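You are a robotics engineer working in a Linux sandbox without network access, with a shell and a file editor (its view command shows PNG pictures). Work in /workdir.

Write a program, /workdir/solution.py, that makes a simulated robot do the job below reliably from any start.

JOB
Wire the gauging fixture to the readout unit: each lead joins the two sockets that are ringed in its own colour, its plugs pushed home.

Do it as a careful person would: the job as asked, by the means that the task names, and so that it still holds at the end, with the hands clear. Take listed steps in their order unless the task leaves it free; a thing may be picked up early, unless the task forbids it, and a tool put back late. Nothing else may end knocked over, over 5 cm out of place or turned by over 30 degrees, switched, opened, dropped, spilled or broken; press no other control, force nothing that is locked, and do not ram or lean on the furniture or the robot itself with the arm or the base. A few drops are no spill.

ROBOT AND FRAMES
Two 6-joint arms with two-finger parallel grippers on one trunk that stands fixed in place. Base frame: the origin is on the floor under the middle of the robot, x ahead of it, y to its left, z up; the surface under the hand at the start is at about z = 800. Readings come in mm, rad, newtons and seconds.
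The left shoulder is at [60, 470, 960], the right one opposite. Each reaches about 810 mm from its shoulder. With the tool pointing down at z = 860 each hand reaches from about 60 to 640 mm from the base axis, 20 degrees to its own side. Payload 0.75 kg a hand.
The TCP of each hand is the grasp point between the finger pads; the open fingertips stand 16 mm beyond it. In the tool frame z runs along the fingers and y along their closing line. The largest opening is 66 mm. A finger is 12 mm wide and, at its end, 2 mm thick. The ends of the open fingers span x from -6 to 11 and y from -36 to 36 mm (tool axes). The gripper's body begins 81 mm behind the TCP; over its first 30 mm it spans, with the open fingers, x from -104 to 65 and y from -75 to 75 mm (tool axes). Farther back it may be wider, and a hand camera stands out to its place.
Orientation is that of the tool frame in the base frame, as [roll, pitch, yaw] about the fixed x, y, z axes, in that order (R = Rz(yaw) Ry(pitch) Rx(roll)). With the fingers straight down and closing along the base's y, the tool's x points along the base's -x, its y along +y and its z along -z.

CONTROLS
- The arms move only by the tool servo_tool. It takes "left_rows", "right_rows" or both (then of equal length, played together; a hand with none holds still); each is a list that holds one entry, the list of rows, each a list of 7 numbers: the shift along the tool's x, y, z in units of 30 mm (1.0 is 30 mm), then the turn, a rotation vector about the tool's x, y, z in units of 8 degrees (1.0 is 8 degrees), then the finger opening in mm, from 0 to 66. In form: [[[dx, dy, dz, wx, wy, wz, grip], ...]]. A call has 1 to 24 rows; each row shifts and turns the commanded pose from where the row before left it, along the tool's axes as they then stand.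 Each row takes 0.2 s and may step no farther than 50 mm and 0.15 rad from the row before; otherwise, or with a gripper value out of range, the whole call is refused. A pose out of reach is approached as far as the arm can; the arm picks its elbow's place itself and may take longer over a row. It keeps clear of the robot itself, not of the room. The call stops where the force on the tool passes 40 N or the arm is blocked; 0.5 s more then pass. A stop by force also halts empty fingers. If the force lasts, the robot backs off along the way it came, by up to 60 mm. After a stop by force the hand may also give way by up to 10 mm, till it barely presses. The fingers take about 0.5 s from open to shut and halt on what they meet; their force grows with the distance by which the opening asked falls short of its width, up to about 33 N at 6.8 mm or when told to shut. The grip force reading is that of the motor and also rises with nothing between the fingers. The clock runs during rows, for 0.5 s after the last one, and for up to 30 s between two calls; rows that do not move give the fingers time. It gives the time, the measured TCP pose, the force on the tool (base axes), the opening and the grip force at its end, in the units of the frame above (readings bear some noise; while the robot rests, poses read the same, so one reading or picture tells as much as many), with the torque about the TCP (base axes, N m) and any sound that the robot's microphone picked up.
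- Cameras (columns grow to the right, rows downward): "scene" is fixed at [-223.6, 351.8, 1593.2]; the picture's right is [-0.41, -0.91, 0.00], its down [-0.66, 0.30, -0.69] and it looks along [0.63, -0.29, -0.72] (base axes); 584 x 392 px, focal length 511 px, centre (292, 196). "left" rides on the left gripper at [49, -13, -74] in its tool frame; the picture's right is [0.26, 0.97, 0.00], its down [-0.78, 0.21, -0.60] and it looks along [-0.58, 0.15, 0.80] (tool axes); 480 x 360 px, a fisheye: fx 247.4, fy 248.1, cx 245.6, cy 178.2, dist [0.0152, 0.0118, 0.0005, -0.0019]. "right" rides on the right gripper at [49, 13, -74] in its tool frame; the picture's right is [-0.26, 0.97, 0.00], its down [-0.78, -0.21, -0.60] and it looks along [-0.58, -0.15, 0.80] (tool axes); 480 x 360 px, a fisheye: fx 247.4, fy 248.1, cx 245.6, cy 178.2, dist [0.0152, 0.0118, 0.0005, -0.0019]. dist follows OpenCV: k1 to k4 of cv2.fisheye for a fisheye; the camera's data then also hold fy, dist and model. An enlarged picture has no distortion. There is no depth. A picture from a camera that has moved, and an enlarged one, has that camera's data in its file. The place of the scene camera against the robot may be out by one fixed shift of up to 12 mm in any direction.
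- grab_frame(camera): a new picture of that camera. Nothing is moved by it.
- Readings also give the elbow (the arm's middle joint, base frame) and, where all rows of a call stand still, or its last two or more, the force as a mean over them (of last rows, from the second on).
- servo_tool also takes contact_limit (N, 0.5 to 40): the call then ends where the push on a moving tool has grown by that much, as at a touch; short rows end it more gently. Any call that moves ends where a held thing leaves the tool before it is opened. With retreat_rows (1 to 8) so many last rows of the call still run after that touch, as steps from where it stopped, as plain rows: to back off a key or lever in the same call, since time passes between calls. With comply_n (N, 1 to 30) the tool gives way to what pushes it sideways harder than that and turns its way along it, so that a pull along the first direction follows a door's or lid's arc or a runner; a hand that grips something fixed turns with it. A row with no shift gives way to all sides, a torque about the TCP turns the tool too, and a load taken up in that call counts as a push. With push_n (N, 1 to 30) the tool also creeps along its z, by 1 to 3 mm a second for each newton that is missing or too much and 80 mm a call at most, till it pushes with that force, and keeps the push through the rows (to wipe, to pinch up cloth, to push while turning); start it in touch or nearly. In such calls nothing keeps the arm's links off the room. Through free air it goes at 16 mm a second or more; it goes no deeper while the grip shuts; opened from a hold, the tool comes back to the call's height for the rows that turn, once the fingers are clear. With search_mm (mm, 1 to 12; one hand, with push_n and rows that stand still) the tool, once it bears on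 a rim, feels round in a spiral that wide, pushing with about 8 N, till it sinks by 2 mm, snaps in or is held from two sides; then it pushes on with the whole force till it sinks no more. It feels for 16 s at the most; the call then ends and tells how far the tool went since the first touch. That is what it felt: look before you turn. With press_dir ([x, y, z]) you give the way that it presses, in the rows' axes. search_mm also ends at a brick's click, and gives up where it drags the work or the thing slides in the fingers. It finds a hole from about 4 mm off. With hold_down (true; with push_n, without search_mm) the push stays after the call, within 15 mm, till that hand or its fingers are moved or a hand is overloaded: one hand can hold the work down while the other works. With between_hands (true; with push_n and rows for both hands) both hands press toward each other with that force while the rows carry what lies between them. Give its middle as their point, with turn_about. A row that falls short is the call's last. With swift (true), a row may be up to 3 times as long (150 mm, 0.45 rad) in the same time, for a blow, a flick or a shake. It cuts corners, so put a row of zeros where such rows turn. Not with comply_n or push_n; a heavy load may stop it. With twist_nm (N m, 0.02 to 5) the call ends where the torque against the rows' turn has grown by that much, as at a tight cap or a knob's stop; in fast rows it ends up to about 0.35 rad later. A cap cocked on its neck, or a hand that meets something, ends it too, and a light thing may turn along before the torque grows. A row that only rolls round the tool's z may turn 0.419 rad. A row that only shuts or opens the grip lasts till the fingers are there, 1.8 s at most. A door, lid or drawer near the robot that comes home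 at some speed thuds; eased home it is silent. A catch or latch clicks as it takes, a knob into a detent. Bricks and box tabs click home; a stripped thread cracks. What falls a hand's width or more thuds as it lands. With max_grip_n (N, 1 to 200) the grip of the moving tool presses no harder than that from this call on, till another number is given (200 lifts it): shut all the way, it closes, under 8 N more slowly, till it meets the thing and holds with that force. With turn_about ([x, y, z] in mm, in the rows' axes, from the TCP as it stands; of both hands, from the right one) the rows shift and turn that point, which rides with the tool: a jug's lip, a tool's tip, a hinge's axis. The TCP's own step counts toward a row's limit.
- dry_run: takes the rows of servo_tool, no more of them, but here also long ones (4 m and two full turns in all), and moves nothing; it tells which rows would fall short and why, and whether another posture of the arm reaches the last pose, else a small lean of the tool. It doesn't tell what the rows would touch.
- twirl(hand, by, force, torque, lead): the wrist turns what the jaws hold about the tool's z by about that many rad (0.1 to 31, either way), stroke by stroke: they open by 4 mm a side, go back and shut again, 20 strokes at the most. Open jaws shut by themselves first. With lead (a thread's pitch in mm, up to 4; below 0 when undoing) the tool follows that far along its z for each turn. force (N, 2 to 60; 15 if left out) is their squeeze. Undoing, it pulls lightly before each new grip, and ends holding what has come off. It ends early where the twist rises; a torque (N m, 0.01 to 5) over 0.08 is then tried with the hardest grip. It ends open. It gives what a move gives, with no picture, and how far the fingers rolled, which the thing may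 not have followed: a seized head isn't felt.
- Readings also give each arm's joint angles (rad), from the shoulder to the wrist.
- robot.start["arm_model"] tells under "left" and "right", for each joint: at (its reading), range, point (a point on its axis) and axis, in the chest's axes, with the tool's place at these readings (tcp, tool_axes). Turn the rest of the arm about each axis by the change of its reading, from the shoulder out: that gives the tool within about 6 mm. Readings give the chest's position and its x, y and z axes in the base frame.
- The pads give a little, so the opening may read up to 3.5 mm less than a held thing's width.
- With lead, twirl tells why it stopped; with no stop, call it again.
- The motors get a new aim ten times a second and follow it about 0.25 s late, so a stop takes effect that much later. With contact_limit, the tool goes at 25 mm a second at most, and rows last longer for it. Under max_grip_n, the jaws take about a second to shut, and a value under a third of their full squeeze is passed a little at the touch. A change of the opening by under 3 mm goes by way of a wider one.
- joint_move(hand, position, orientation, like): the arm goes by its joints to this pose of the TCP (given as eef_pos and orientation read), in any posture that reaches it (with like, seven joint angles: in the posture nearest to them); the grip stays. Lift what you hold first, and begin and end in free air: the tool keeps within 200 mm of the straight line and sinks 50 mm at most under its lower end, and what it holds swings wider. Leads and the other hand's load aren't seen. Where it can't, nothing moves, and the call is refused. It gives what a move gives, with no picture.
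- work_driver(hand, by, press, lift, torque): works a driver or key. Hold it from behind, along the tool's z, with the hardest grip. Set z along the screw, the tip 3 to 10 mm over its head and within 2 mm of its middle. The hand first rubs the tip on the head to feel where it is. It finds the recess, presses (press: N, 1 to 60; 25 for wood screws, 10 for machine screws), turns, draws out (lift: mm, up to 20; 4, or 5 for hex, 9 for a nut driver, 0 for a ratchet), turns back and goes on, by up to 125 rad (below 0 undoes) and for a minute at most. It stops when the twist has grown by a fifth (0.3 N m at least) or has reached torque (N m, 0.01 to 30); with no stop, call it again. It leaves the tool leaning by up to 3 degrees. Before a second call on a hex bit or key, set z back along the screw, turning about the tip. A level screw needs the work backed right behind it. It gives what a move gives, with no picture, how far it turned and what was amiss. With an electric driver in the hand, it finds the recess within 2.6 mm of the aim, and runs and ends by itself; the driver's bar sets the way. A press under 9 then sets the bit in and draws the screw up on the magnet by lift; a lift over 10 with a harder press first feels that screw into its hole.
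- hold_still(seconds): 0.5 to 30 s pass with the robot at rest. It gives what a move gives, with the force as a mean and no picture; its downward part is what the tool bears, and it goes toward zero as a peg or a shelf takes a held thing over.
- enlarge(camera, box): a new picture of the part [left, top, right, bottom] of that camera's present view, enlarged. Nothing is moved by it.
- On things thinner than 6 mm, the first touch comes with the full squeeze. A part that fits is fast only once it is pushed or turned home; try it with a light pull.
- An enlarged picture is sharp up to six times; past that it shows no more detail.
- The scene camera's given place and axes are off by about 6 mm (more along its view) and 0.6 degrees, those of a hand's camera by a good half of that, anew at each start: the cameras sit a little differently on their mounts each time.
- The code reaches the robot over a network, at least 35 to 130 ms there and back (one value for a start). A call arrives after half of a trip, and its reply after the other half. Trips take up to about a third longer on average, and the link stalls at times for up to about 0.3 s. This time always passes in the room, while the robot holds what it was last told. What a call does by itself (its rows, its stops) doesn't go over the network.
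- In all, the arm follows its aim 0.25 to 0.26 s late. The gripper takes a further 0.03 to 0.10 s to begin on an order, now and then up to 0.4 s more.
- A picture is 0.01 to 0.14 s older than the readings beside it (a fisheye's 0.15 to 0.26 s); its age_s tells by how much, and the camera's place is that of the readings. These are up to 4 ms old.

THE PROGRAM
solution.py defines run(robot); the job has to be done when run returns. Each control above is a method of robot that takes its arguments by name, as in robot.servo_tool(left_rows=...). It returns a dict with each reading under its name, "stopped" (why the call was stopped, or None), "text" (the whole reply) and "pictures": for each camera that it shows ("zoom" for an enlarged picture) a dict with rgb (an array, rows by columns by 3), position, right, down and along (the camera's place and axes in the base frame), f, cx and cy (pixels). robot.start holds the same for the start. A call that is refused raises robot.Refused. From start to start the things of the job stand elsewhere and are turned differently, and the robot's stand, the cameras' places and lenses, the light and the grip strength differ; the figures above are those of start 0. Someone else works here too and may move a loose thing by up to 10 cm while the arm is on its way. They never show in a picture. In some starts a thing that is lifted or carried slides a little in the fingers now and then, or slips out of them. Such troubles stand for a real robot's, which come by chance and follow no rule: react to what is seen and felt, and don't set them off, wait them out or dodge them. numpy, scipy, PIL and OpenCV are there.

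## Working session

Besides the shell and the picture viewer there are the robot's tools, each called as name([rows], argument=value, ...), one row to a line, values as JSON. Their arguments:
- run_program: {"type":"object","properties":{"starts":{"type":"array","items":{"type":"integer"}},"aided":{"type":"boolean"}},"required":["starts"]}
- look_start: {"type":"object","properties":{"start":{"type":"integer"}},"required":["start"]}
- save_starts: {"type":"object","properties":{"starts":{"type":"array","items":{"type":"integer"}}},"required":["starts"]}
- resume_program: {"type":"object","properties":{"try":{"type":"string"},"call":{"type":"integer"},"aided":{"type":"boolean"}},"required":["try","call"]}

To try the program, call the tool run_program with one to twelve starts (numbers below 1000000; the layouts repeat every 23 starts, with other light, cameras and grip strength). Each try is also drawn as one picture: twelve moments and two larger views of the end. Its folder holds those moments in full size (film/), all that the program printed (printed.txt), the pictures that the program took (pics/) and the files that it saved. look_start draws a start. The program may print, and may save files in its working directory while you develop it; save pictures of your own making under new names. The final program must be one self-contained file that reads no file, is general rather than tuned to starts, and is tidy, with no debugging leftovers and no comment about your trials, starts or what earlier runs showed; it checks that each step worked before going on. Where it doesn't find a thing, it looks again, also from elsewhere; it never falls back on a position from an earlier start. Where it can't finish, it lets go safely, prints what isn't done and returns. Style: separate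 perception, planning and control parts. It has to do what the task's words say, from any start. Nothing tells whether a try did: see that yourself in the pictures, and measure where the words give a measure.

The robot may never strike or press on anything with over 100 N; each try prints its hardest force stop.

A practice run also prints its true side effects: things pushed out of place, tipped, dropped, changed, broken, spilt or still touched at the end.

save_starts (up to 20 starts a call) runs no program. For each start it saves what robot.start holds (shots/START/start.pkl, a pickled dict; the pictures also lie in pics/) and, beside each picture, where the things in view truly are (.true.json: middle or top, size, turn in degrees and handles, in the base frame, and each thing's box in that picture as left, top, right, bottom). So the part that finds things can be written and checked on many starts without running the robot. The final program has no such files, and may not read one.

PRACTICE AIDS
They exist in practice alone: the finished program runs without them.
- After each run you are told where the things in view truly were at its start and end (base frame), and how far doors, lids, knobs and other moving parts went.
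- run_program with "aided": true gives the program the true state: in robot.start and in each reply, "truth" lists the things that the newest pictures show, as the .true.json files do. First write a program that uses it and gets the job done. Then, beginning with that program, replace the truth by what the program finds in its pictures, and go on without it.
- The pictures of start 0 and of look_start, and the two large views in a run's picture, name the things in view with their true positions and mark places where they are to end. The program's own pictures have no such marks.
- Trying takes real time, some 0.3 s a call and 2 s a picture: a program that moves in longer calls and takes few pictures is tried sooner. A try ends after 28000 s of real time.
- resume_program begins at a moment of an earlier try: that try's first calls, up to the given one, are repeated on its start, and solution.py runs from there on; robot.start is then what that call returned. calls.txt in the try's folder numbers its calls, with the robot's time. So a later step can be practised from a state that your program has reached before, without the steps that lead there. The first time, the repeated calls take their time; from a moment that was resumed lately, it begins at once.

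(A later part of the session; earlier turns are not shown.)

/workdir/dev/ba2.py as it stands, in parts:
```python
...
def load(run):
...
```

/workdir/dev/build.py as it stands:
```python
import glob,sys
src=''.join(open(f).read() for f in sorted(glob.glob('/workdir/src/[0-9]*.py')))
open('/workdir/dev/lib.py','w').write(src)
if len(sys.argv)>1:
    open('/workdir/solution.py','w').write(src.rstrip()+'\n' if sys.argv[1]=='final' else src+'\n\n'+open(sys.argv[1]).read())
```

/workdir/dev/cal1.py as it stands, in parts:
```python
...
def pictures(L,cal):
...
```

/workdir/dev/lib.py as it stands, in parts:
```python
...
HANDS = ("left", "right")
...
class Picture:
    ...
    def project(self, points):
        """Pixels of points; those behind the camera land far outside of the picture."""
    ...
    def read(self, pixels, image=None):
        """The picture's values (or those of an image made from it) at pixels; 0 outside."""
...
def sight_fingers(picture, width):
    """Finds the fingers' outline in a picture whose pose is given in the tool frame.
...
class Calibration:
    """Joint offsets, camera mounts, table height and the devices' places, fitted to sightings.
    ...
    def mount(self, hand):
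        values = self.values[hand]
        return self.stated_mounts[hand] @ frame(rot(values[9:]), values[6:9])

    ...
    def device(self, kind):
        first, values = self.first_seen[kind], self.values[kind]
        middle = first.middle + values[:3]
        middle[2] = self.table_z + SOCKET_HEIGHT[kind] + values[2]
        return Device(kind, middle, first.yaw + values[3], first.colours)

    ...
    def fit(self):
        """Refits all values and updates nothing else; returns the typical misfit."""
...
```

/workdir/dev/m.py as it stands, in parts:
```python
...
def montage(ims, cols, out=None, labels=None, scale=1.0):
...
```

```bash
cd /workdir; cat dev/rec.py dev/cal1.py dev/e3.py dev/m.py dev/pl1.py; ls runs runs/005_start0 | head -60; ls dev; python -c "
import json;print(json.dumps(json.load(open('shots/0/pics/000_scene.true.json')))[:3000])"
```

```text
import pickle, cv2, numpy as np, time
class Rec:
    """records every reply (pictures as jpg-free png) for offline work"""
    def __init__(s,robot):
        s._r=robot; s.start=robot.start; s.Refused=robot.Refused; s._f=open('log.pkl','wb'); s._n=0
        s._dump('start',{},robot.start)
    def _dump(s,name,kw,r):
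        d=dict(r)
        if d.get('pictures'):
            d['pictures']={c:{**p,'rgb':cv2.imencode('.png',np.ascontiguousarray(p['rgb']))[1]} for c,p in d['pictures'].items()}
        pickle.dump((s._n,name,kw,d),s._f); s._f.flush(); s._n+=1
    def note(s,tag,data):
        pickle.dump((s._n-1,'note',{'tag':tag},data),s._f); s._f.flush()
    def __getattr__(s,name):
        f=getattr(s._r,name)
        def g(**kw):
            r=f(**kw); s._dump(name,kw,r); return r
        return g
def read(path,decode=True):
    out=[]
    with open(path,'rb') as f:
        while True:
            try: e=pickle.load(f)
            except (EOFError,pickle.UnpicklingError): break
            if decode and e[1]!='note':
                for p in (e[3].get('pictures') or {}).values(): p['rgb']=cv2.imdecode(p['rgb'],1)
            out.append(e)
    return out
import sys; sys.path.insert(0,'/workdir/dev')
from lib import *; from rec import read; from m import montage; import time, pickle
np.set_printoptions(precision=2,suppress=True,linewidth=200)
def pictures(L,cal):
    out=[];r=L[0][3]
    for n,name,kw,d in L[1:]:
        if name in('grab_frame','enlarge'):
            h=kw['camera']; p=list(d['pictures'].values())[0]
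            if h=='scene': P=Picture(p,stated_pose(p))
            else:
                q=cal.chains[h].solve(stated_pose(p)@inverse(cal.stated_mounts[h]),np.array(r[h+'_joint angles'])[Chain.JOINTS])[0]
                P=Picture(p,cal.camera_pose(h,q),h,q); P.width=r[h+'_width']; P.hide_fingers(cal.tool_pose(h,q),P.width)
            P.n=n;P.truth=d.get('truth');P.rgb=p['rgb'];P.shot=p;out.append(P)
        elif 'left_eef_pos' in d: r=d
    return out
if __name__=='__main__':
    L=read(sys.argv[1]+'/log.pkl'); cal=Calibration(L[0][3]); Ps=pictures(L,cal)
    cal.add_device(Device('fixture',np.array([434,252,866.]),0.,('blue','green','yellow','red')))
    cal.add_device(Device('readout',np.array([395,-17,829.]),0.,('green','red','blue','yellow')))
    cal.spreads['fixture']=cal.spreads['readout']=np.array([60,60,5,0.2])
    for reach in (16,6,3):
        cal.ring_sightings=[]; t=time.time()
        for P in Ps:
            P.pose=cal.camera_pose(P.hand,P.joints)
            for k in('fixture','readout'):
                d=cal.device(k)
                if norm(d.middle-P.eye)>330: continue
                s=sight_rings(P,d,reach)
                if len(s)>=2: cal.add_rings(P,k,s)
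        t1=time.time(); m=cal.fit()
        print(reach,len(cal.ring_sightings),sum(len(s[3]) for s in cal.ring_sightings),m,round(t1-t,1),round(time.time()-t1,1))
    for h in HANDS: v=cal.values[h]; print(h,np.degrees(v[:6]),v[6:9],np.degrees(v[9:]),cal.mount(h)[:3,3])
    print(cal.table_z,cal.device('fixture'),cal.device('readout'))
    E=[]
    for hand,joints,kind,numbers,rays,weights in cal.ring_sightings:
        local=apply(inverse(cal.camera_pose(hand,joints)),cal.device(kind).sockets[numbers]); E+=list(((unit(local)-rays)*247)[weights>0.8])
    E=np.array(E);print(E.mean(0),E.std(0),np.percentile(norm(E),[50,90,99]))
    pickle.dump(cal,open(sys.argv[1]+'/cal.pkl','wb'))
import sys; sys.path.insert(0,'/workdir/dev')
from rec import Rec
import pickle, lib
np.set_printoptions(precision=1,suppress=True,linewidth=200)
LOG=open('my.txt','w')
def say(*a): print(*a,file=LOG,flush=True)
def tplugs(reply):
    out=[]
    for t in reply.get('truth') or []:
        if t['name'].endswith('plug'):
            ax=level(np.radians(t['yaw']+90)); out.append(Plug(t['name'].split()[0],np.array(t['centre'])+14*ax,ax))
    return out
def run(robot):
    robot=Rec(robot); rig=Rig(robot)
    old=pickle.load(open('/workdir/runs/005_start0/cal.pkl','rb')); cal=rig.calibration
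    for k in('fixture','readout'): d=old.first_seen[k]; cal.add_device(Device(d.kind,d.middle,d.yaw,d.colours))
    cal.values=old.values
    TP=tplugs(robot.start); lean=np.radians(30)
    def anchor(A):
        q=A.command; T=A.chain.pose(q)
        rig.call('joint_move',hand=A.hand,position=T[:3,3].tolist(),orientation=Rotation.from_matrix(T[:3,:3]).as_euler('xyz').tolist(),like=np.insert(q,2,0).tolist())
    def travel(A,goal,seed=None):
        q=A.joints_for(goal,A.joints if seed is None else seed)
        s=A.follow([q]); say('travel',A.hand,np.round(q,2).tolist(),s,'miss',round(A.miss(goal),2))
    def rep(A,tag,goal=None):
        say(tag,'' if goal is None else A.pose[:3,3]-goal[:3,3],'F',A.force,'lag',(A.command-A.joints)*1e3,rig.reply['stopped'] or '',rig.reply.get('heard',''))
    for A in rig.arms.values(): anchor(A)
    for hand,kind,sg in(('right','readout',-1),('left','fixture',1)):
        A=rig.arms[hand]; B=rig.arms['left' if hand=='right' else 'right']
        B.follow([np.array([-0.33,-0.25,1.77,0,1.63,-0.3])*[sg*-1,1,1,1,1,sg*-1]*[-1,1,1,1,1,-1] if hand=='left' else np.array([-0.33,-0.25,1.77,0,1.63,-0.3])])
        p=[p for p in TP if p.colour=='red' and p.axis[1]*sg>0][0]
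        A.opening=24.
        g=grasp_pose(p,lean,cal.table_z)
        travel(A,shifted(g,120*UP),np.array([1.1 if sg<0 else .75,0.3,1.6,-0.3,1.6,-0.6]))
        A.glide(shifted(g,35*UP))
        P=A.look(p.at(-14),40)
        p=find_lying_plugs(P,cal.table_z,['red'])[0]
        g=grasp_pose(p,lean,cal.table_z)
        A.glide(shifted(g,8*UP)); rep(A,'low',shifted(g,8*UP))
        A.glide(g); rep(A,'at',g)
        held=p.moved(inverse(A.pose)); say('expected',held)
        A.grip(0,5)
        A.glide(shifted(A.pose,50*UP-10*p.axis))
        def refit(held):
            P=A.look(apply(A.pose,held.at(-10)),32); P.pose=cal.mount(hand)
            held=Plug(held.colour,held.face*[1,0,1]+[0,.7,0],unit(held.axis*[1,0,1]))
            held=fit_plug(P,held,held,np.array([0,0,-1.]),[3,.5,1.5,.03,.1]); say('   held',held.face,round(np.degrees(np.arctan2(held.axis[2],held.axis[0])),1),round(held.score,2)); return held
        held=refit(held)
        dev=cal.device(kind); sock=dev.socket('red')
        up=UP if kind=='readout' else level(np.radians(115)); side=np.cross(dev.inward,up)
        off=np.zeros(3)
        pp=lambda gap: plugging_pose(held,dev,sock+off,up,gap)
        def where():
            tip=apply(A.pose,held.at(PIN_LENGTH))-sock
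            return np.array([tip@side,tip@up,PIN_LENGTH-tip@dev.inward])
        if kind=='fixture':
            A.glide(shifted(A.pose,90*UP))
            travel(A,pp(60),np.array([0.3,0.3,1.6,1.8,1.2,-2.3]))
        else:
            A.glide(shifted(pp(45),30*UP))
        A.glide(pp(30)); P=A.look(sock,35)
        r=measure_ring(P,dev,sock,'red'); say('ring',None if r is None else (r[0]-sock,r[1]))
        if r is not None: sock=r[0]
        for o in ([0,0],[2,0],[-2,0],[0,2],[0,-2],[3,0],[-3,0],[0,3],[0,-3],[4,0],[-4,0],[0,4],[0,-4]):
            off=o[0]*side+o[1]*up
            A.glide(pp(25)); held=refit(held)
            W=[]
            for gap in (17,13,11): A.glide(pp(gap)); W.append(where())
            say(o,*W)
            path=A.line_to(pp(0)); cmd=A.lead_on(path)[-1]
            ff=A.chain.jacobian(path[-1])[1][:3].T@dev.inward/A.STIFFNESS
            A.play([cmd],step=4); W=[where(),A.force]; snap=None
            for F in (5,10,15):
                s=A.play([cmd+ff*F],step=4); W+=['|',F,where(),rig.reply.get('heard',''),s or '']
                if 'heard' in rig.reply or s: snap=True; break
                if where()[2]>8 and F>=10: break
            say('    ',*W,A.force)
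            off=np.zeros(3)
            if where()[2]<7:
                path=A.line_to(shifted(A.pose,-12*dev.inward)); cmd=A.lead_on(path)[-1]; W=[]
                for F in (0,4,8,12,16,20):
                    A.play([cmd-ff*F],step=6); W+=['|',F,where()[2].round(1),(A.force@dev.inward).round(1),rig.reply.get('heard','')]
                    if where()[2]>9: break
                say('     pull',*W)
            else: A.glide(shifted(A.pose,-12*dev.inward))
        A.glide(shifted(pp(40),30*UP)); A.grip(30); A.glide(shifted(A.pose,100*UP))
"""montage: m.py out cols files..."""
import sys, cv2, numpy as np, os
def montage(ims, cols, out=None, labels=None, scale=1.0):
    h=max(i.shape[0] for i in ims); w=max(i.shape[1] for i in ims)
    rows=(len(ims)+cols-1)//cols
    M=np.zeros((rows*h,cols*w,3),np.uint8)
    for k,i in enumerate(ims):
        i=i.copy()
        if i.ndim==2: i=cv2.cvtColor(i,cv2.COLOR_GRAY2BGR)
        if labels: 
            cv2.putText(i,str(labels[k]),(4,16),0,0.5,(0,0,0),3); cv2.putText(i,str(labels[k]),(4,16),0,0.5,(0,255,255),1)
        M[k//cols*h:k//cols*h+i.shape[0],k%cols*w:k%cols*w+i.shape[1]]=i
    if scale!=1: M=cv2.resize(M,None,fx=scale,fy=scale,interpolation=cv2.INTER_AREA if scale<1 else cv2.INTER_CUBIC)
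    if out: cv2.imwrite(out,M)
    return M
if __name__=='__main__':
    fs=sys.argv[3:]
    montage([cv2.imread(f) for f in fs],int(sys.argv[2]),sys.argv[1],[os.path.basename(f)[:-4] for f in fs],float(os.environ.get('S',1)))
import sys; sys.path.insert(0,'/workdir/dev')
from lib import *; from rec import read; from cal1 import pictures; import pickle,time
np.set_printoptions(precision=2,suppress=True,linewidth=200)
good={c:[] for c in COLOURS};bad=[];missed=[];T=0;N=0
for run in sys.argv[1:]:
    L=read(run+'/log.pkl'); cal=pickle.load(open(run+'/cal.pkl','rb'))
    TP=[]
    for t in L[0][3]['truth']:
        if t['name'].endswith('plug'):
            ax=level(np.radians(t['yaw']+90)); TP.append(Plug(t['name'].split()[0],np.array(t['centre'])+14*ax+[6,-2,0],ax))
    for P in pictures(L,cal):
        t=time.time(); F=find_lying_plugs(P,cal.table_z); T+=time.time()-t;N+=1; hit=set()
        for f in F:
            m=[k for k,p in enumerate(TP) if p.colour==f.colour and norm(p.face-f.face)<8 and p.axis@f.axis>0.95]
            if m: good[f.colour].append(f.score); hit.add(m[0])
            else: bad.append((round(float(f.score),2),run[-2:],P.n,f.colour,f.face[:2].round().tolist(),int(np.degrees(np.arctan2(f.axis[1],f.axis[0])))))
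        for k,p in enumerate(TP):
            if k not in hit and P.sample(p.at(np.array([9.,-10,-25,-40])),P.clear).min()>.99 and norm(p.face-P.eye)<1.6*(P.eye[2]-806): missed.append((run[-2:],P.n,p.colour,int(norm(p.face-P.eye))))
for c in COLOURS: print(c,len(good[c]),np.percentile(good[c],[0,10,50,90]))
print(len(bad),sorted(bad)[::-1][:12]); print(len(missed),missed[:30]); print(T/N)
runs:
002_start1
004_start0
005_start0
005_start23
006_start0
007_start0
008_start0
009_start0
010_start0
011_start0
012_start0
013_start0

runs/005_start0:
ba.pkl
cal.pkl
calls.txt
film
film.png
log.pkl
matches.pkl
pics
printed.txt
solution.py
__pycache__
ba0.py
ba1.py
ba2.py
build.py
cal1.py
common.py
e1.py
e2.py
e3.py
e4.py
e5.py
ed.py
fm.py
ih.py
kin0.py
lagdata.py
lib.py
m.py
mont.py
pl1.py
plot.py
prof.py
rec.py
{"time_s": 0.0, "things": [{"name": "green lead", "centre": [251.0, 151.0, 802.0], "corners": [[248.0, -77.0, 806.0], [247.0, 379.0, 806.0], [247.0, 379.0, 806.0], [248.0, -77.0, 806.0]], "top_z": 806.0, "box": [167, 250, 398, 344]}, {"name": "green plug", "centre": [247.0, 400.0, 806.0], "size": [13.0, 13.0, 46.0], "yaw": 0.0, "tilt": 90, "foot_top_z": [799.0, 814.0], "box": [140, 341, 167, 355]}, {"name": "green plug", "centre": [248.0, -97.0, 806.0], "size": [13.0, 13.0, 46.0], "yaw": -180.0, "tilt": 90, "foot_top_z": [799.0, 814.0], "box": [396, 241, 417, 251]}, {"name": "red lead", "centre": [295.0, 120.0, 803.0], "corners": [[292.0, -103.0, 806.0], [292.0, 343.0, 806.0], [292.0, 343.0, 806.0], [292.0, -103.0, 806.0]], "top_z": 806.0, "box": [181, 229, 397, 315]}, {"name": "red plug", "centre": [292.0, 364.0, 806.0], "size": [13.0, 13.0, 46.0], "yaw": 0.0, "tilt": 90, "foot_top_z": [799.0, 814.0], "box": [155, 312, 181, 324]}, {"name": "red plug", "centre": [292.0, -124.0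, 806.0], "size": [13.0, 13.0, 46.0], "yaw": 180.0, "tilt": 90, "foot_top_z": [799.0, 814.0], "box": [396, 221, 416, 231]}, {"name": "blue lead", "centre": [325.0, 120.0, 803.0], "corners": [[321.0, -108.0, 806.0], [321.0, 348.0, 806.0], [321.0, 348.0, 806.0], [321.0, -108.0, 806.0]], "top_z": 806.0, "box": [173, 219, 391, 303]}, {"name": "blue plug", "centre": [321.0, 369.0, 806.0], "size": [13.0, 13.0, 46.0], "yaw": 0.0, "tilt": 90, "foot_top_z": [799.0, 814.0], "box": [148, 300, 174, 312]}, {"name": "blue plug", "centre": [321.0, -129.0, 806.0], "size": [13.0, 13.0, 46.0], "yaw": 180.0, "tilt": 90, "foot_top_z": [799.0, 814.0], "box": [390, 211, 410, 221]}, {"name": "yellow lead", "centre": [364.0, 147.0, 803.0], "corners": [[363.0, -76.0, 806.0], [357.0, 370.0, 806.0], [357.0, 370.0, 806.0], [363.0, -76.0, 806.0]], "top_z": 806.0, "box": [156, 210, 367, 291]}, {"name": "yellow plug", "centre": [357.0, 390.0, 806.0], "size": [13.0, 13.0, 46.0], "yaw": 1.0, "tilt": 90, "foot_top_z": [799.0, 814.0], "box": [131, 289, 157, 301]}, {"name": "yellow plug", "centre": [364.0, -97.0, 806.0], "size": [13.0, 13.0, 46.0], "yaw": -179.0, "tilt": 90, "foot_top_z": [799.0, 814.0], "box": [366, 202, 385, 211]}, {"name": "dial arm", "centre": [588.0, 316.0, 925.0], "handles": [[593.0, 262.0, 900.0]], "moves": "turns", "axis": [0.0, 1.0, 0.0], "pivot": [660.0, 320.0, 900.0], "now": -0.0, "shut_open": [0.0, 100.0], "box": [138, 152, 164, 178]}, {"name": "drill bush", "centre": [334.0, -240.0, 815.0], "size": [16.0, 16.0, 20.0], "yaw": -90.0, "tilt": 0, "foot_top_z": [805.0, 825.0], "box": [438, 186, 447, 194]}, {"name": "drill bush", "centre": [370.0, -240.0, 815.0], "size": [16.0, 16.0, 20.0], "yaw": -90.0, "tilt": 0, "foot_top_z": [805.0, 825.0], "box": [428, 175, 437, 184]}, {"name":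 "drill bush", "centre": [406.0, -240.0, 815.0], "size": [16.0, 16.0, 20.0], "yaw": -90.0, "tilt": 0, "foot_top_z": [805.0, 825.0], "box": [419, 165, 427, 173]}]}
```

View /workdir/start0/pics/000_scene.png

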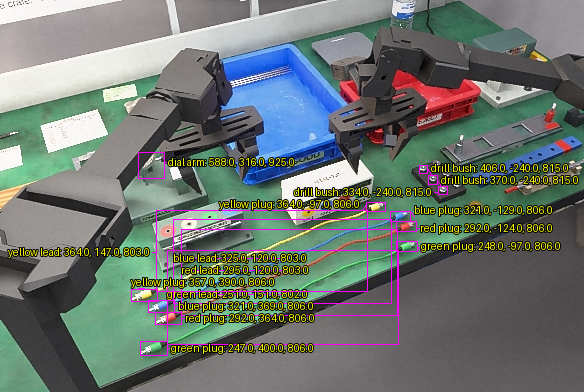

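```bash
cd /workdir; python - <<'E'
import json,glob,pickle,numpy as np,cv2,sys
sys.path.insert(0,'dev'); from m import montage
ims=[]
for s in range(23):
    T={}
    for f in glob.glob(f'shots/{s}/pics/*.true.json'):
        for t in json.load(open(f))['things']:
            if t['name'].endswith('plug'): T[(t['name'][0],int(t['centre'][0]),int(t['centre'][1]))]=(int(t['yaw']),int(t['centre'][2]))
    st=pickle.load(open(f'shots/{s}/start.pkl','rb'))
    print(s,' '.join(f"{k[0]}{k[1]},{k[2]}/{v[0]}"+('' if v[1]==806 else f'z{v[1]}') for k,v in sorted(T.items(),key=lambda kv:(kv[0][2]>60,kv[0][1]))), np.round(st['left_eef_pos']).astype(int),np.round(st['right_eef_pos']).astype(int))
    ims.append(st['pictures']['scene']['rgb'][120:,60:540,::-1].copy())
montage(ims[:12],3,'view/a.png',list(range(12)));montage(ims[12:],3,'view/b.png',list(range(12,23)))
E
```

```text
0 g248,-97/-180 r292,-124/180 b321,-129/180 y364,-97/-179 g247,400/0 r292,364/0 b321,369/0 y357,390/1 [ 350  229 1037] [ 287  -20 1035]
1 g310,-186/-180 r342,-174/180 b371,-179/180 y407,-169/-180 g307,312/0 r342,314/0 b371,319/0 y406,319/0 [ 262  124 1075] [ 277  -80 1080]
2 g250,-189/179 r288,-240/180 b313,-149/-179 y359,-133/-180 g257,308/-1 r292,248/0 b306,349/1 y357,354/0 [ 308  175 1114] [ 343  -79 1035]
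3 g263,-229/180 r292,-224/180 b321,-229/180 y357,-183/177 g263,269/0 r292,264/0 b321,269/0 y378,304/-2 [ 274   93 1081] [ 265 -116 1097]
4 g356,-125/179 y364,-202/170 b419,-147/177 r296,93/136z701 g362,372/-1 y383,269/15z807 b408,342/-6 r474,444/-8z807 [ 349  230 1087] [ 345  -66 1035]
5 g258,-227/-180 r292,-224/180 b321,-229/180 y360,-189/-180 g255,270/0 r292,264/0 b321,269/0 y357,298/0 [ 336  110 1035] [ 269 -107 1093]
6 g286,-307/-176 r311,-224/-178 b325,-229/1 y359,-233/179 g260,189/3 r292,263/0 b323,269/180 y365,255/-1 [ 322  145 1036] [ 362 -208 1037]
7 g260,-146/174 r282,-225/179 b321,-229/180 y357,-214/180 r259,259/15 g297,350/-6 b321,269/0 y360,273/0 [ 321  148 1037] [ 265 -116 1070]
8 g254,-254/-179 b321,-179/180 y350,-173/-180 r394,-207/-175 g245,244/1 r284,266/8 b321,319/0 y350,314/0 [ 308  176 1108] [ 274  -90 1095]
9 g263,-229/180 r292,-224/180 b318,-164/178 y366,-260/-178 g263,269/0 r292,264/0 b337,333/-2 y368,227/-6 [ 321  149 1037] [ 327 -130 1036]
10 g301,-238/179 r302,-334/176 b355,-275/179 y389,-272/178 g312,259/-1 r337,153/-4 b366,222/-1 y401,215/-1 [ 348   55 1034] [ 300 -187 1101]
11 g244,-188/179 r292,-174/180 b321,-179/180 y352,-161/179 g251,309/-1 r292,314/0 b321,319/0 y360,326/-1 [ 358  217 1037] [ 328 -128 1036]
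12 g305,-279/-179 b340,-375/176 r341,-261/-179 y376,-290/176 g295,218/1 r335,226/1 b376,121/-4 y406,196/-4 [ 340   96 1035] [ 298 -191 1132]
13 g259,-169/180 r286,-87/171 b318,-176/-178 y357,-172/-179 g260,328/0 b299,322/2 y333,314/10 r371,390/-4 [ 356  220 1037] [ 281  -66 1082]
14 g305,-299/-179 r342,-274/180 b371,-279/180 y413,-272/-180 g295,198/1 r342,214/0 b371,219/0 y409,216/1 [ 285   49 1090] [ 309 -172 1066]
15 g311,-120/179 r333,-188/180 b371,-179/180 y417,-180/-179 g322,378/-1 r336,299/0 b371,319/0 y407,308/1 [ 368  198 1037] [ 277  -82 1066]
16 g357,-285/-179 r392,-274/180 b421,-279/180 y450,-274/180 g352,213/1 r392,214/0 b421,219/0 y450,214/0 [ 341   95 1035] [ 291 -201 1107]
17 g245,-213/179 r283,-224/179 b321,-229/180 y351,-286/-179 g252,284/-1 r290,263/-1 b321,269/0 y341,202/1 [ 328  133 1036] [ 334 -115 1036]
18 g313,-329/180 r342,-324/180 b371,-329/180 y414,-345/180 g313,169/0 r342,164/0 b371,169/0 y414,143/0 [ 285   50 1076] [ 315 -276 1123]
19 g311,-215/-178 r342,-224/180 b371,-229/180 y408,-177/176 g297,282/2 r342,264/0 b371,269/0 y443,309/-8 [ 265  117 1090] [ 332 -121 1036]
20 r265,-123/174 g292,-206/166 b321,-129/179 y367,-110/180 g259,278/4 r284,363/-1 b321,369/0 y367,378/0 [ 416  294 1036] [ 287  -13 1035]
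21 g357,-227/-179 r391,-258/-179 b421,-229/180 y457,-201/177 g344,270/2 r383,229/1 b421,269/0 y484,286/-3 [ 329  132 1036] [ 332 -120 1036]
22 g257,-194/180 r277,-113/169 b299,-189/177 y357,-143/179 g259,303/1 r263,371/5 b312,309/-1 y364,345/-1 [ 345  236 1076] [ 277  -81 1086]
```

View /workdir/view/a.png

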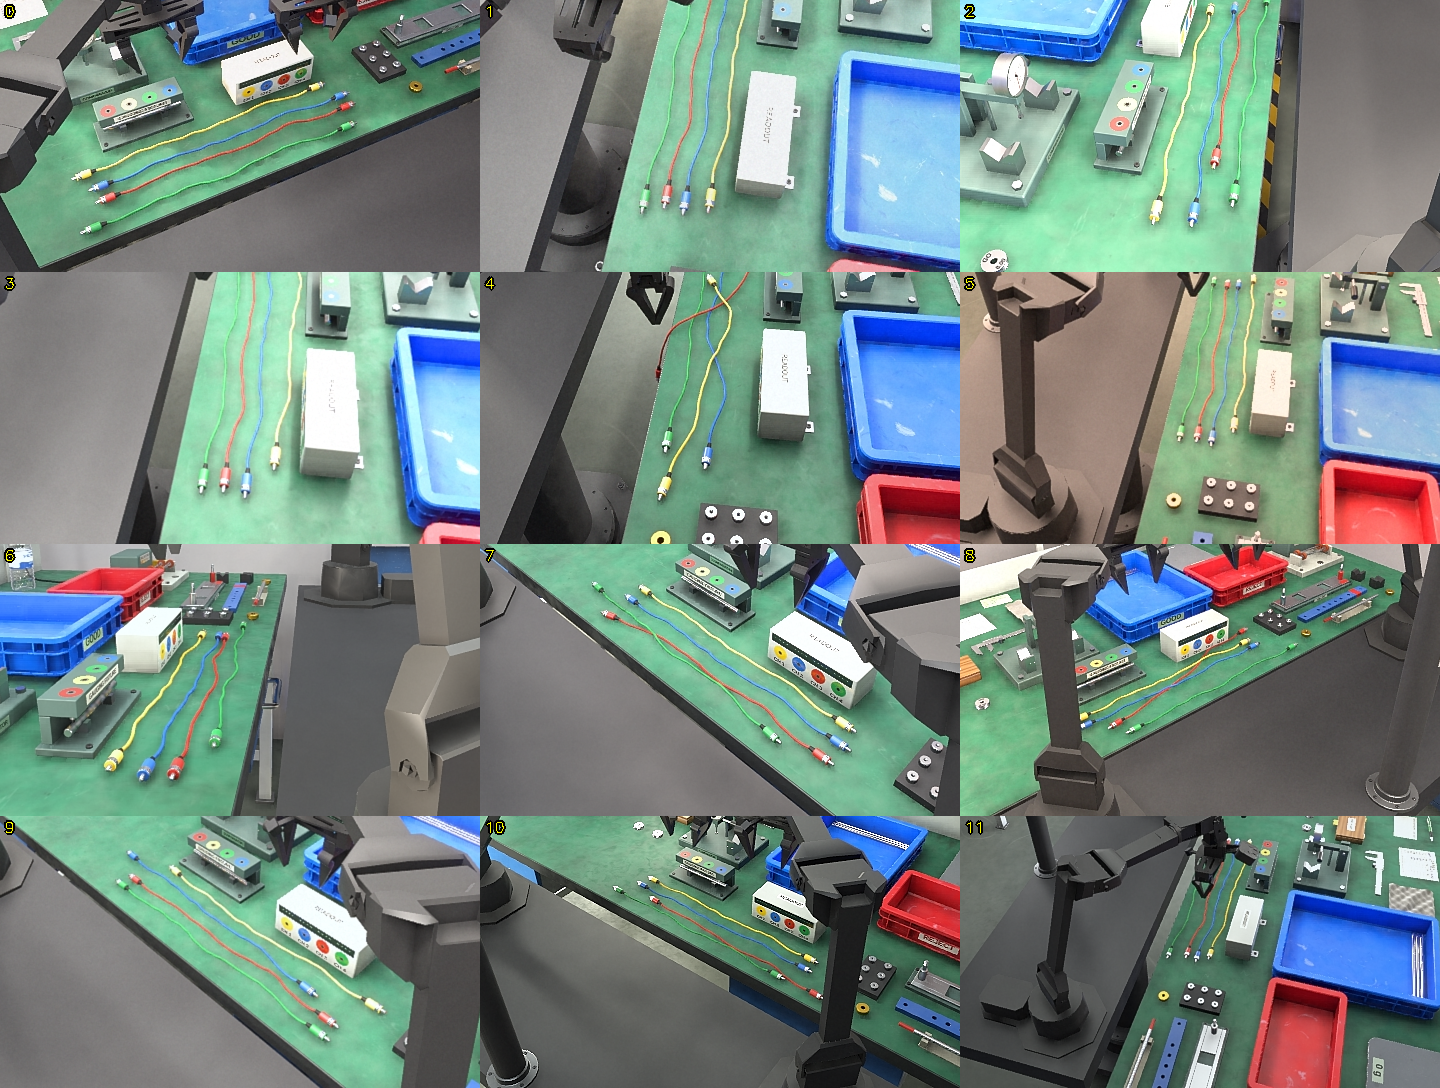

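View /workdir/view/b.png

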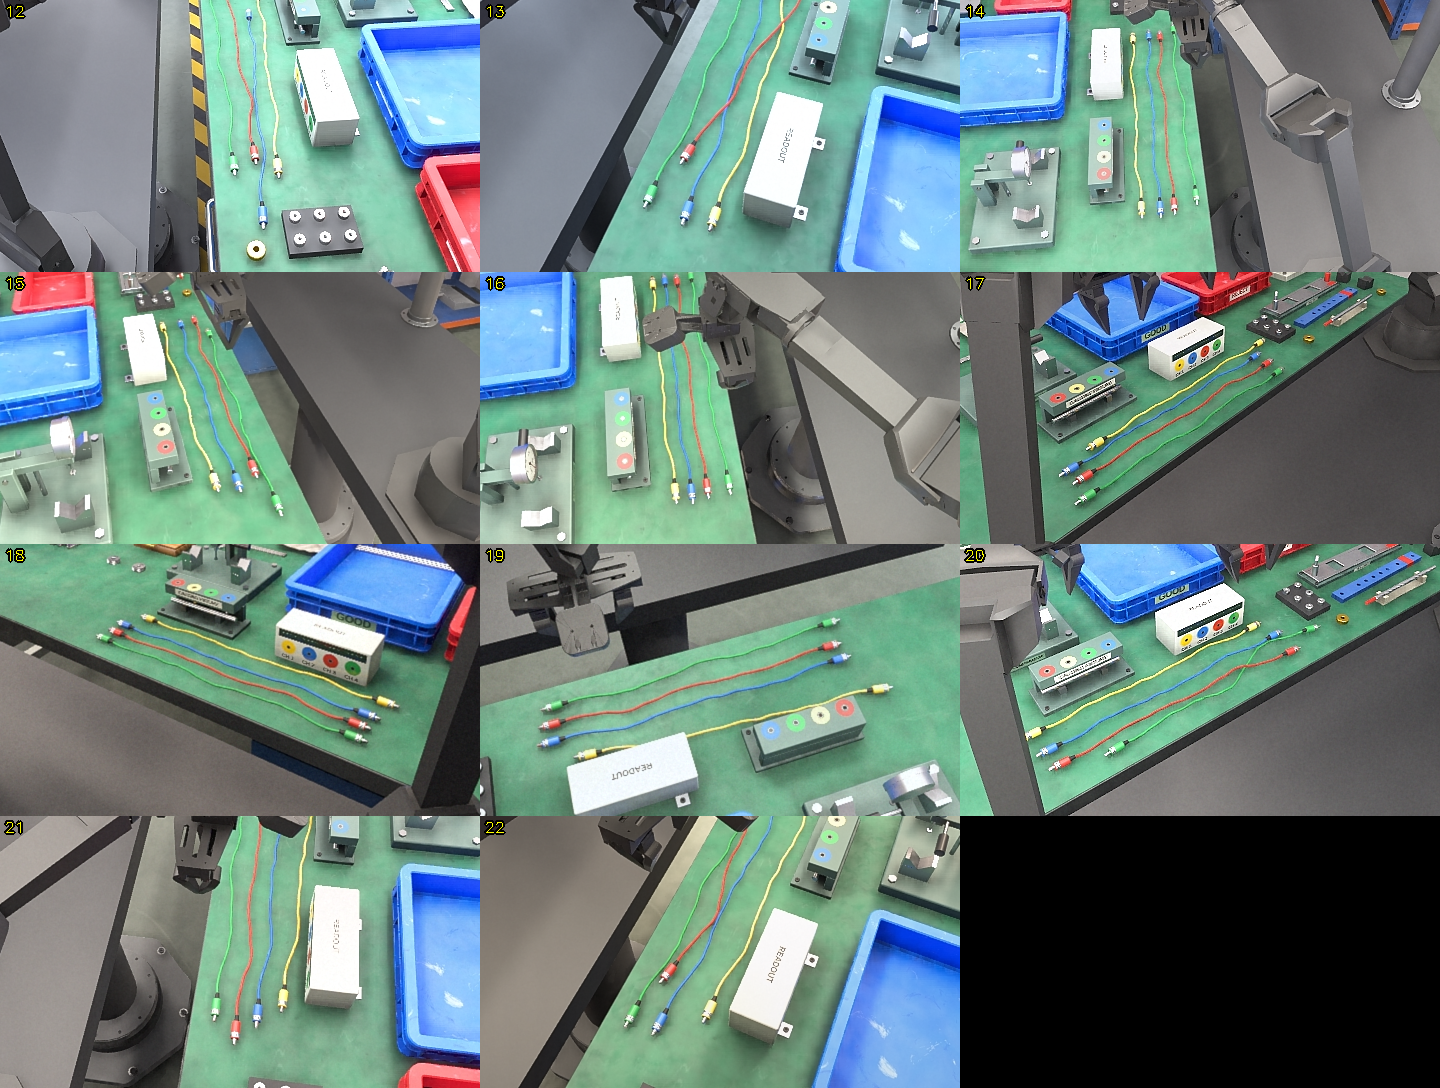

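```bash
cd /workdir; tail -60 runs/005_start0/solution.py; python dev/build.py; python dev/cal1.py runs/005_start23; python - <<'E'
import sys; sys.path.insert(0,'dev')
from lib import *; import pickle
np.set_printoptions(precision=2,suppress=True,linewidth=200)
cal=pickle.load(open('runs/005_start0/cal.pkl','rb'))
for h in HANDS: v=cal.values[h]; print(h,np.degrees(v[:6]),v[6:9],np.degrees(v[9:]),cal.mount(h)[:3,3])
print(cal.table_z,cal.device('fixture'),cal.device('readout'))
st=pickle.load(open('shots/0/start.pkl','rb'))
print(st['arm_model']['right'])
for s in range(23):
    st=pickle.load(open(f'shots/{s}/start.pkl','rb')); print(s,st['chest position'],np.round(st['arm_model']['right']['point'][1]),np.round(st['right_joint angles'],2),np.round(st['left_joint angles'],2))
E
```

```text
import sys; sys.path.insert(0,'/workdir/dev')
from kin0 import *
from rec import Rec
def run(robot):
    robot=Rec(robot)
    rng=np.random.default_rng(1)
    r=robot.start
    K={h:Kin(r,h) for h in ('left','right')}
    def jm(h,q):
        T=K[h].fk(q)
        like=[float(x) for x in np.insert(q,2,0)]
        try:
            r=robot.joint_move(hand=h,position=[float(x) for x in T[:3,3]],orientation=[float(x) for x in Rot.from_matrix(T[:3,:3]).as_euler('xyz')],like=like)
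        except robot.Refused as e:
            print('refused',e); return None
        print(h,r['t'],r['stopped'],(np.array(r[h+'_joint angles'])[J]-q).round(3))
        return r
    park={'left':K['left'].ik(T_(toolR(0,0,False),[330,560,1080]),K['left'].q0)[0],'right':K['right'].ik(T_(toolR(0,0,False),[330,-560,1080]),K['right'].q0)[0]}
    jm('right',park['right'])
    for h in ('left','right'):
        k=K[h]; Q=[]
        while len(Q)<45:
            q=np.array([rng.uniform(0.1,1.25),rng.uniform(-0.3,0.9),rng.uniform(0.5,2.4),rng.uniform(-1.2,1.2),rng.uniform(-0.6,1.9),rng.uniform(-2.6,1.2)])
            T=k.fk(q); p=T[:3,3]; R=T[:3,:3]
            pts=np.array([[x,y,-85] for x in(-104,65) for y in (-75,75)]+[[0,0,16]])@R.T+p
            if pts[:,2].min()<915 or p[2]>1060 or pts[:,0].max()>540 or p[0]<220 or R[2,2]>-0.3: continue
            cam=p+R@[49,0,-74]; d=R@np.array([-0.35,0,0.93])
            if d[2]>-0.3: continue
            hit=cam+d*(820-cam[2])/d[2]
            if not(300<hit[0]<480 and -100<hit[1]<330): continue
            Q.append(q)
        cur=k.q0
        while Q:
            i=int(np.argmin([np.linalg.norm(q-cur) for q in Q])); cur=Q.pop(i)
            if jm(h,cur) is None: continue
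            robot.hold_still(seconds=0.5)
            robot.grab_frame(camera=h)
        jm(h,k.q0); jm(h,park[h])
16 28 81 0.23841261734017904 2.6 0.3
6 41 125 0.23856658866714384 1.5 0.4
3 41 122 0.2299605957376365 0.3 0.4
left [ 0.24 -0.1   0.49  0.32 -2.89  0.55] [-4.22 -2.28 -2.27] [ 0.15 -0.14 -0.09] [ 49.06 -18.13 -74.79]
right [ 0.39  0.04 -0.12 -2.05 -0.69 -0.55] [0.6  2.35 2.62] [-0.11  0.14  0.09] [ 44.1   12.62 -73.04]
800.0950881275173 Device(kind='fixture', middle=array([435.95, 252.2 , 867.3 ]), yaw=np.float64(-0.0055088510702093335), colours=('blue', 'green', 'yellow', 'red')) Device(kind='readout', middle=array([397.26, -17.97, 829.66]), yaw=np.float64(-0.0032116680699010173), colours=('green', 'red', 'blue', 'yellow'))
[-0.02 -0.    0.  ] [0.14 0.14 0.09] [0.18 0.34 0.48]
left [ 0.23 -0.22  0.57  0.28 -2.92  0.43] [-0.23  1.15  8.09] [-0.12 -0.28 -0.22] [ 41.78 -11.7  -68.62]
right [ 0.39  0.05 -0.19 -2.01 -0.66 -0.56] [ 1.27 -1.12 -4.43] [ 0.44 -0.21 -0.18] [ 50.96  15.35 -76.67]
800.5177551424705 Device(kind='fixture', middle=array([435.13, 252.68, 868.41]), yaw=np.float64(-0.0041439044266787664), colours=('blue', 'green', 'yellow', 'red')) Device(kind='readout', middle=array([396.66, -17.52, 830.56]), yaw=np.float64(-0.004695405543936819), colours=('green', 'red', 'blue', 'yellow'))
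{'at': [1.10392, 0.5805, 0.0, 0.8018, 0.0014, 1.78408, 1.09624], 'range': [[-3.05433, 3.05433], [-1.81514, 1.22173], [0.0, 0.0], [0.03491, 3.10669], [-3.05433, 3.05433], [-1.8326, 2.19911], [-3.05433, 3.05433]], 'point': [[60.0, -470.0, -48.0], [60.0, -470.0, 0.0], [60.0, -470.0, 0.0], [156.5, -278.6, 218.2], [244.9, -103.2, 255.7], [289.1, -15.5, 274.4], [287.8, -17.7, 169.7]], 'axis': [[0.0, 0.0, 1.0], [-0.893, 0.4501, 0.0], [0.0, 0.0, 0.0], [-0.893, 0.4501, 0.0], [0.4421, 0.8771, 0.1874], [-0.8931, 0.4499, 0.0014], [-0.0124, -0.0215, -0.9997]], 'slides': [False, False, False, False, False, False, False], 'tcp': [286.7, -19.8, 74.8], 'tool_axes': [[-0.9999, -0.0071, 0.0117], [-0.0073, 0.9997, -0.0214], [-0.0116, -0.0215, -0.9997]]}
0 [0.1, 0.0, 960.1] [  60. -470.    0.] [1.1  0.58 0.   0.8  0.   1.78 1.1 ] [0.7  0.08 0.   1.56 0.   1.53 0.69]
1 [0.0, 0.2, 960.0] [  60. -470.    0.] [1.06 0.34 0.   1.03 0.   1.79 1.06] [1.04 0.16 0.   1.32 0.   1.68 1.04]
2 [-0.1, 0.1, 960.1] [  60. -470.    0.] [0.94 0.47 0.   0.98 0.   1.71 0.94] [0.87 0.12 0.   1.24 0.   1.8  0.87]
3 [-0.2, 0.0, 959.9] [  60. -470.    0.] [1.04 0.2  0.   1.18 0.   1.78 1.04] [1.05 0.29 0.   1.12 0.   1.76 1.05]
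4 [-0.0, -0.2, 959.9] [  60. -470.    0.] [0.96 0.52 0.   0.9  0.   1.74 0.95] [0.69 0.07 0.   1.39 0.   1.7  0.69]
5 [-0.0, -0.0, 959.9] [  60. -470.    0.] [1.05 0.24 0.   1.15 0.   1.78 1.04] [0.92 0.35 0.   1.17 0.   1.64 0.91]
6 [0.1, 0.2, 960.1] [  60. -470.    0.] [0.72 0.15 0.   1.46 0.   1.55 0.71] [0.89 0.22 0.   1.37 0.   1.58 0.89]
7 [-0.0, -0.0, 960.0] [  60. -470.    0.] [1.04 0.19 0.   1.3  0.   1.68 1.04] [0.89 0.2  0.   1.38 0.   1.57 0.89]
8 [0.0, 0.1, 960.0] [  60. -470.    0.] [1.06 0.31 0.   1.03 0.   1.82 1.05] [0.87 0.12 0.   1.26 0.   1.78 0.87]
9 [-0.0, 0.1, 960.0] [  60. -470.    0.] [0.9  0.26 0.   1.3  0.   1.6  0.9 ] [0.89 0.2  0.   1.39 0.   1.57 0.88]
10 [0.1, 0.1, 959.9] [  60. -470.    0.] [0.87 0.06 0.   1.36 0.   1.74 0.86] [0.96 0.59 0.   0.79 0.   1.79 0.96]
11 [0.1, 0.2, 959.9] [  60. -470.    0.] [0.9  0.28 0.   1.28 0.   1.6  0.9 ] [0.7  0.12 0.   1.49 0.   1.55 0.7 ]
12 [-0.1, -0.2, 960.1] [  60. -470.    0.] [0.86 0.07 0.   1.24 0.   1.85 0.86] [0.93 0.41 0.   1.09 0.   1.67 0.92]
13 [0.1, 0.0, 959.9] [  60. -470.    0.] [1.07 0.4  0.   0.93 0.   1.82 1.06] [0.7  0.11 0.   1.51 0.   1.54 0.7 ]
14 [0.0, 0.2, 960.0] [  60. -470.    0.] [0.87 0.11 0.   1.41 0.   1.64 0.87] [1.08 0.51 0.   0.73 0.   1.92 1.08]
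15 [-0.0, 0.0, 960.2] [  60. -470.    0.] [1.06 0.32 0.   1.12 0.   1.73 1.05] [0.72 0.19 0.   1.41 0.   1.57 0.72]
16 [-0.1, -0.0, 960.1] [  60. -470.    0.] [0.86 0.01 0.   1.4  0.   1.75 0.85] [0.93 0.41 0.   1.08 0.   1.67 0.92]
17 [0.0, -0.0, 960.1] [  60. -470.    0.] [0.92 0.33 0.   1.21 0.   1.63 0.91] [0.9  0.26 0.   1.31 0.   1.6  0.9 ]
18 [-0.0, -0.1, 959.9] [  60. -470.    0.] [ 0.65 -0.1   0.    1.48  0.    1.78  0.65] [1.08 0.48 0.   0.83 0.   1.86 1.07]
19 [0.2, 0.0, 959.9] [  60. -470.    0.] [0.91 0.31 0.   1.24 0.   1.62 0.91] [1.04 0.2  0.   1.22 0.   1.75 1.04]
20 [0.1, 0.1, 959.9] [  60. -470.    0.] [1.11 0.62 0.   0.74 0.   1.81 1.1 ] [0.46 0.14 0.   1.47 0.   1.55 0.46]
21 [0.2, 0.2, 960.0] [  60. -470.    0.] [0.91 0.31 0.   1.24 0.   1.62 0.9 ] [0.9  0.27 0.   1.3  0.   1.6  0.9 ]
22 [-0.1, 0.1, 959.9] [  60. -470.    0.] [1.06 0.34 0.   1.02 0.   1.8  1.05] [0.69 0.05 0.   1.46 0.   1.66 0.68]
```

```bash
cd /workdir; cat > dev/fs.py <<'E'
import sys; sys.path.insert(0,'/workdir/dev')
from lib import *; from rec import read; from cal1 import pictures; import pickle,time,copy
from m import montage
np.set_printoptions(precision=2,suppress=True,linewidth=200)
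for run in sys.argv[1:]:
    L=read(run+'/log.pkl'); cal=Calibration(L[0][3]); ref=pickle.load(open(run+'/cal.pkl','rb'))
    Ps=pictures(L,cal); ims=[]
    for h in HANDS:
        print(h,'ref',ref.values[h][6:9],np.degrees(ref.values[h][9:]))
        for P in [P for P in Ps if P.hand==h][::6]:
            P.pose=cal.mount(h); t=time.time()
            pts,nrm=sight_fingers(P,P.width); t=time.time()-t
            c=Calibration(L[0][3]); c.values[h][9:]=ref.values[h][9:]; c.spreads[h]=c.spreads[h]*np.r_[np.ones(9),1e-3*np.ones(3)] if 0 else c.spreads[h]
            c.finger_sightings[h]=(pts,nrm); m=c.fit()
            print('  ',len(pts),round(m,2),c.values[h][6:9],np.degrees(c.values[h][9:]),round(t,2))
            im=cv2.resize(P.rgb[:,:,::-1],None,fx=1.5,fy=1.5,interpolation=cv2.INTER_CUBIC); P.pose=c.mount(h)
            for p in P.project(pts): cv2.circle(im,tuple(np.rint((p+.5)*1.5-.5).astype(int)),1,(0,0,255),-1)
            ims.append(im)
    montage(ims[::4],2,'view/a.png')
E
python dev/fs.py runs/005_start0 runs/005_start23
```

```text
left ref [-0.23  1.15  8.09] [-0.12 -0.28 -0.22]
   52 1.79 [-0.86  1.13  8.08] [0.11 0.12 0.06] 0.07
   59 3.09 [  6.73   9.33 -16.36] [-0.05  0.25  0.48] 0.05
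   64 0.82 [-0.53  0.56  8.39] [-0.14 -0.09 -0.06] 0.04
   64 1.98 [-1.23  1.09  7.87] [ 0.18  0.37 -0.07] 0.04
   66 1.77 [-0.42  0.98  8.18] [ 0.15 -0.12 -0.04] 0.04
   47 2.56 [-2.68 -0.54 -0.99] [-0.44 -0.3   0.38] 0.04
   45 1.71 [1.76 2.74 0.66] [-0.33  0.01 -0.21] 0.04
   60 2.39 [-0.11 -0.9   7.57] [-0.36 -0.35  0.94] 0.04
right ref [ 1.27 -1.12 -4.43] [ 0.44 -0.21 -0.18]
   65 1.94 [ 0.57 -0.99 -4.86] [-0.07 -0.17 -0.1 ] 0.04
   62 0.55 [ 0.42 -0.56 -4.92] [ 0.23 -0.07 -0.1 ] 0.04
   66 1.61 [ 0.4  -0.98 -5.16] [-0.15 -0.04 -0.16] 0.04
   57 2.39 [ -1.28   0.15 -12.17] [-0.3  -0.29  0.47] 0.04
   52 1.27 [-2.01 -2.56  2.44] [ 0.01  0.07 -1.15] 0.04
   66 1.78 [ -3.84   4.65 -20.5 ] [ 0.04  0.17 -1.82] 0.04
   68 0.68 [ 0.76 -0.81 -4.61] [ 0.15 -0.2  -0.01] 0.04
   54 1.15 [-1.98 -2.5   2.41] [ 0.05  0.04 -1.17] 0.04
left ref [-4.22 -2.28 -2.27] [ 0.15 -0.14 -0.09]
   66 1.19 [-4.1  -3.07 -2.33] [ 0.08  0.1  -0.15] 0.04
   58 1.29 [-3.9  -3.36 -2.66] [-0.18 -0.01 -0.05] 0.03
   65 1.06 [-3.67 -3.09 -2.66] [ 0.01 -0.12 -0.17] 0.03
   59 1.82 [-4.47 -2.97 -2.58] [ 0.14  0.34 -0.12] 0.03
   67 0.46 [-3.8  -3.08 -2.49] [ 0.06 -0.06 -0.17] 0.03
   45 0.97 [-1.34 -4.89  3.43] [-0.26 -0.2   0.82] 0.03
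   63 1.4 [-4.21 -2.92 -2.52] [ 0.17  0.16 -0.17] 0.03
   63 1.0 [-4.59 -2.6  -3.75] [ 0.17  0.14 -0.31] 0.03
right ref [0.6  2.35 2.62] [-0.11  0.14  0.09]
   68 0.81 [0.71 2.89 2.02] [-0.13 -0.32  0.32] 0.03
   62 0.29 [0.05 2.58 2.07] [-0.14  0.06  0.08] 0.03
   67 1.25 [0.11 2.55 1.93] [-0.22  0.06  0.03] 0.03
   68 2.24 [0.07 2.16 0.92] [-0.39 -0.2   0.69] 0.03
   68 0.46 [0.31 2.6  1.92] [-0.18 -0.06  0.07] 0.03
   64 2.53 [-0.89  4.21 -2.13] [-0.22  0.01 -0.43] 0.03
   68 0.28 [0.34 2.61 2.04] [-0.14 -0.05  0.06] 0.03
   51 2.07 [-2.52  0.85  9.51] [ 0.    0.04 -0.88] 0.03
```

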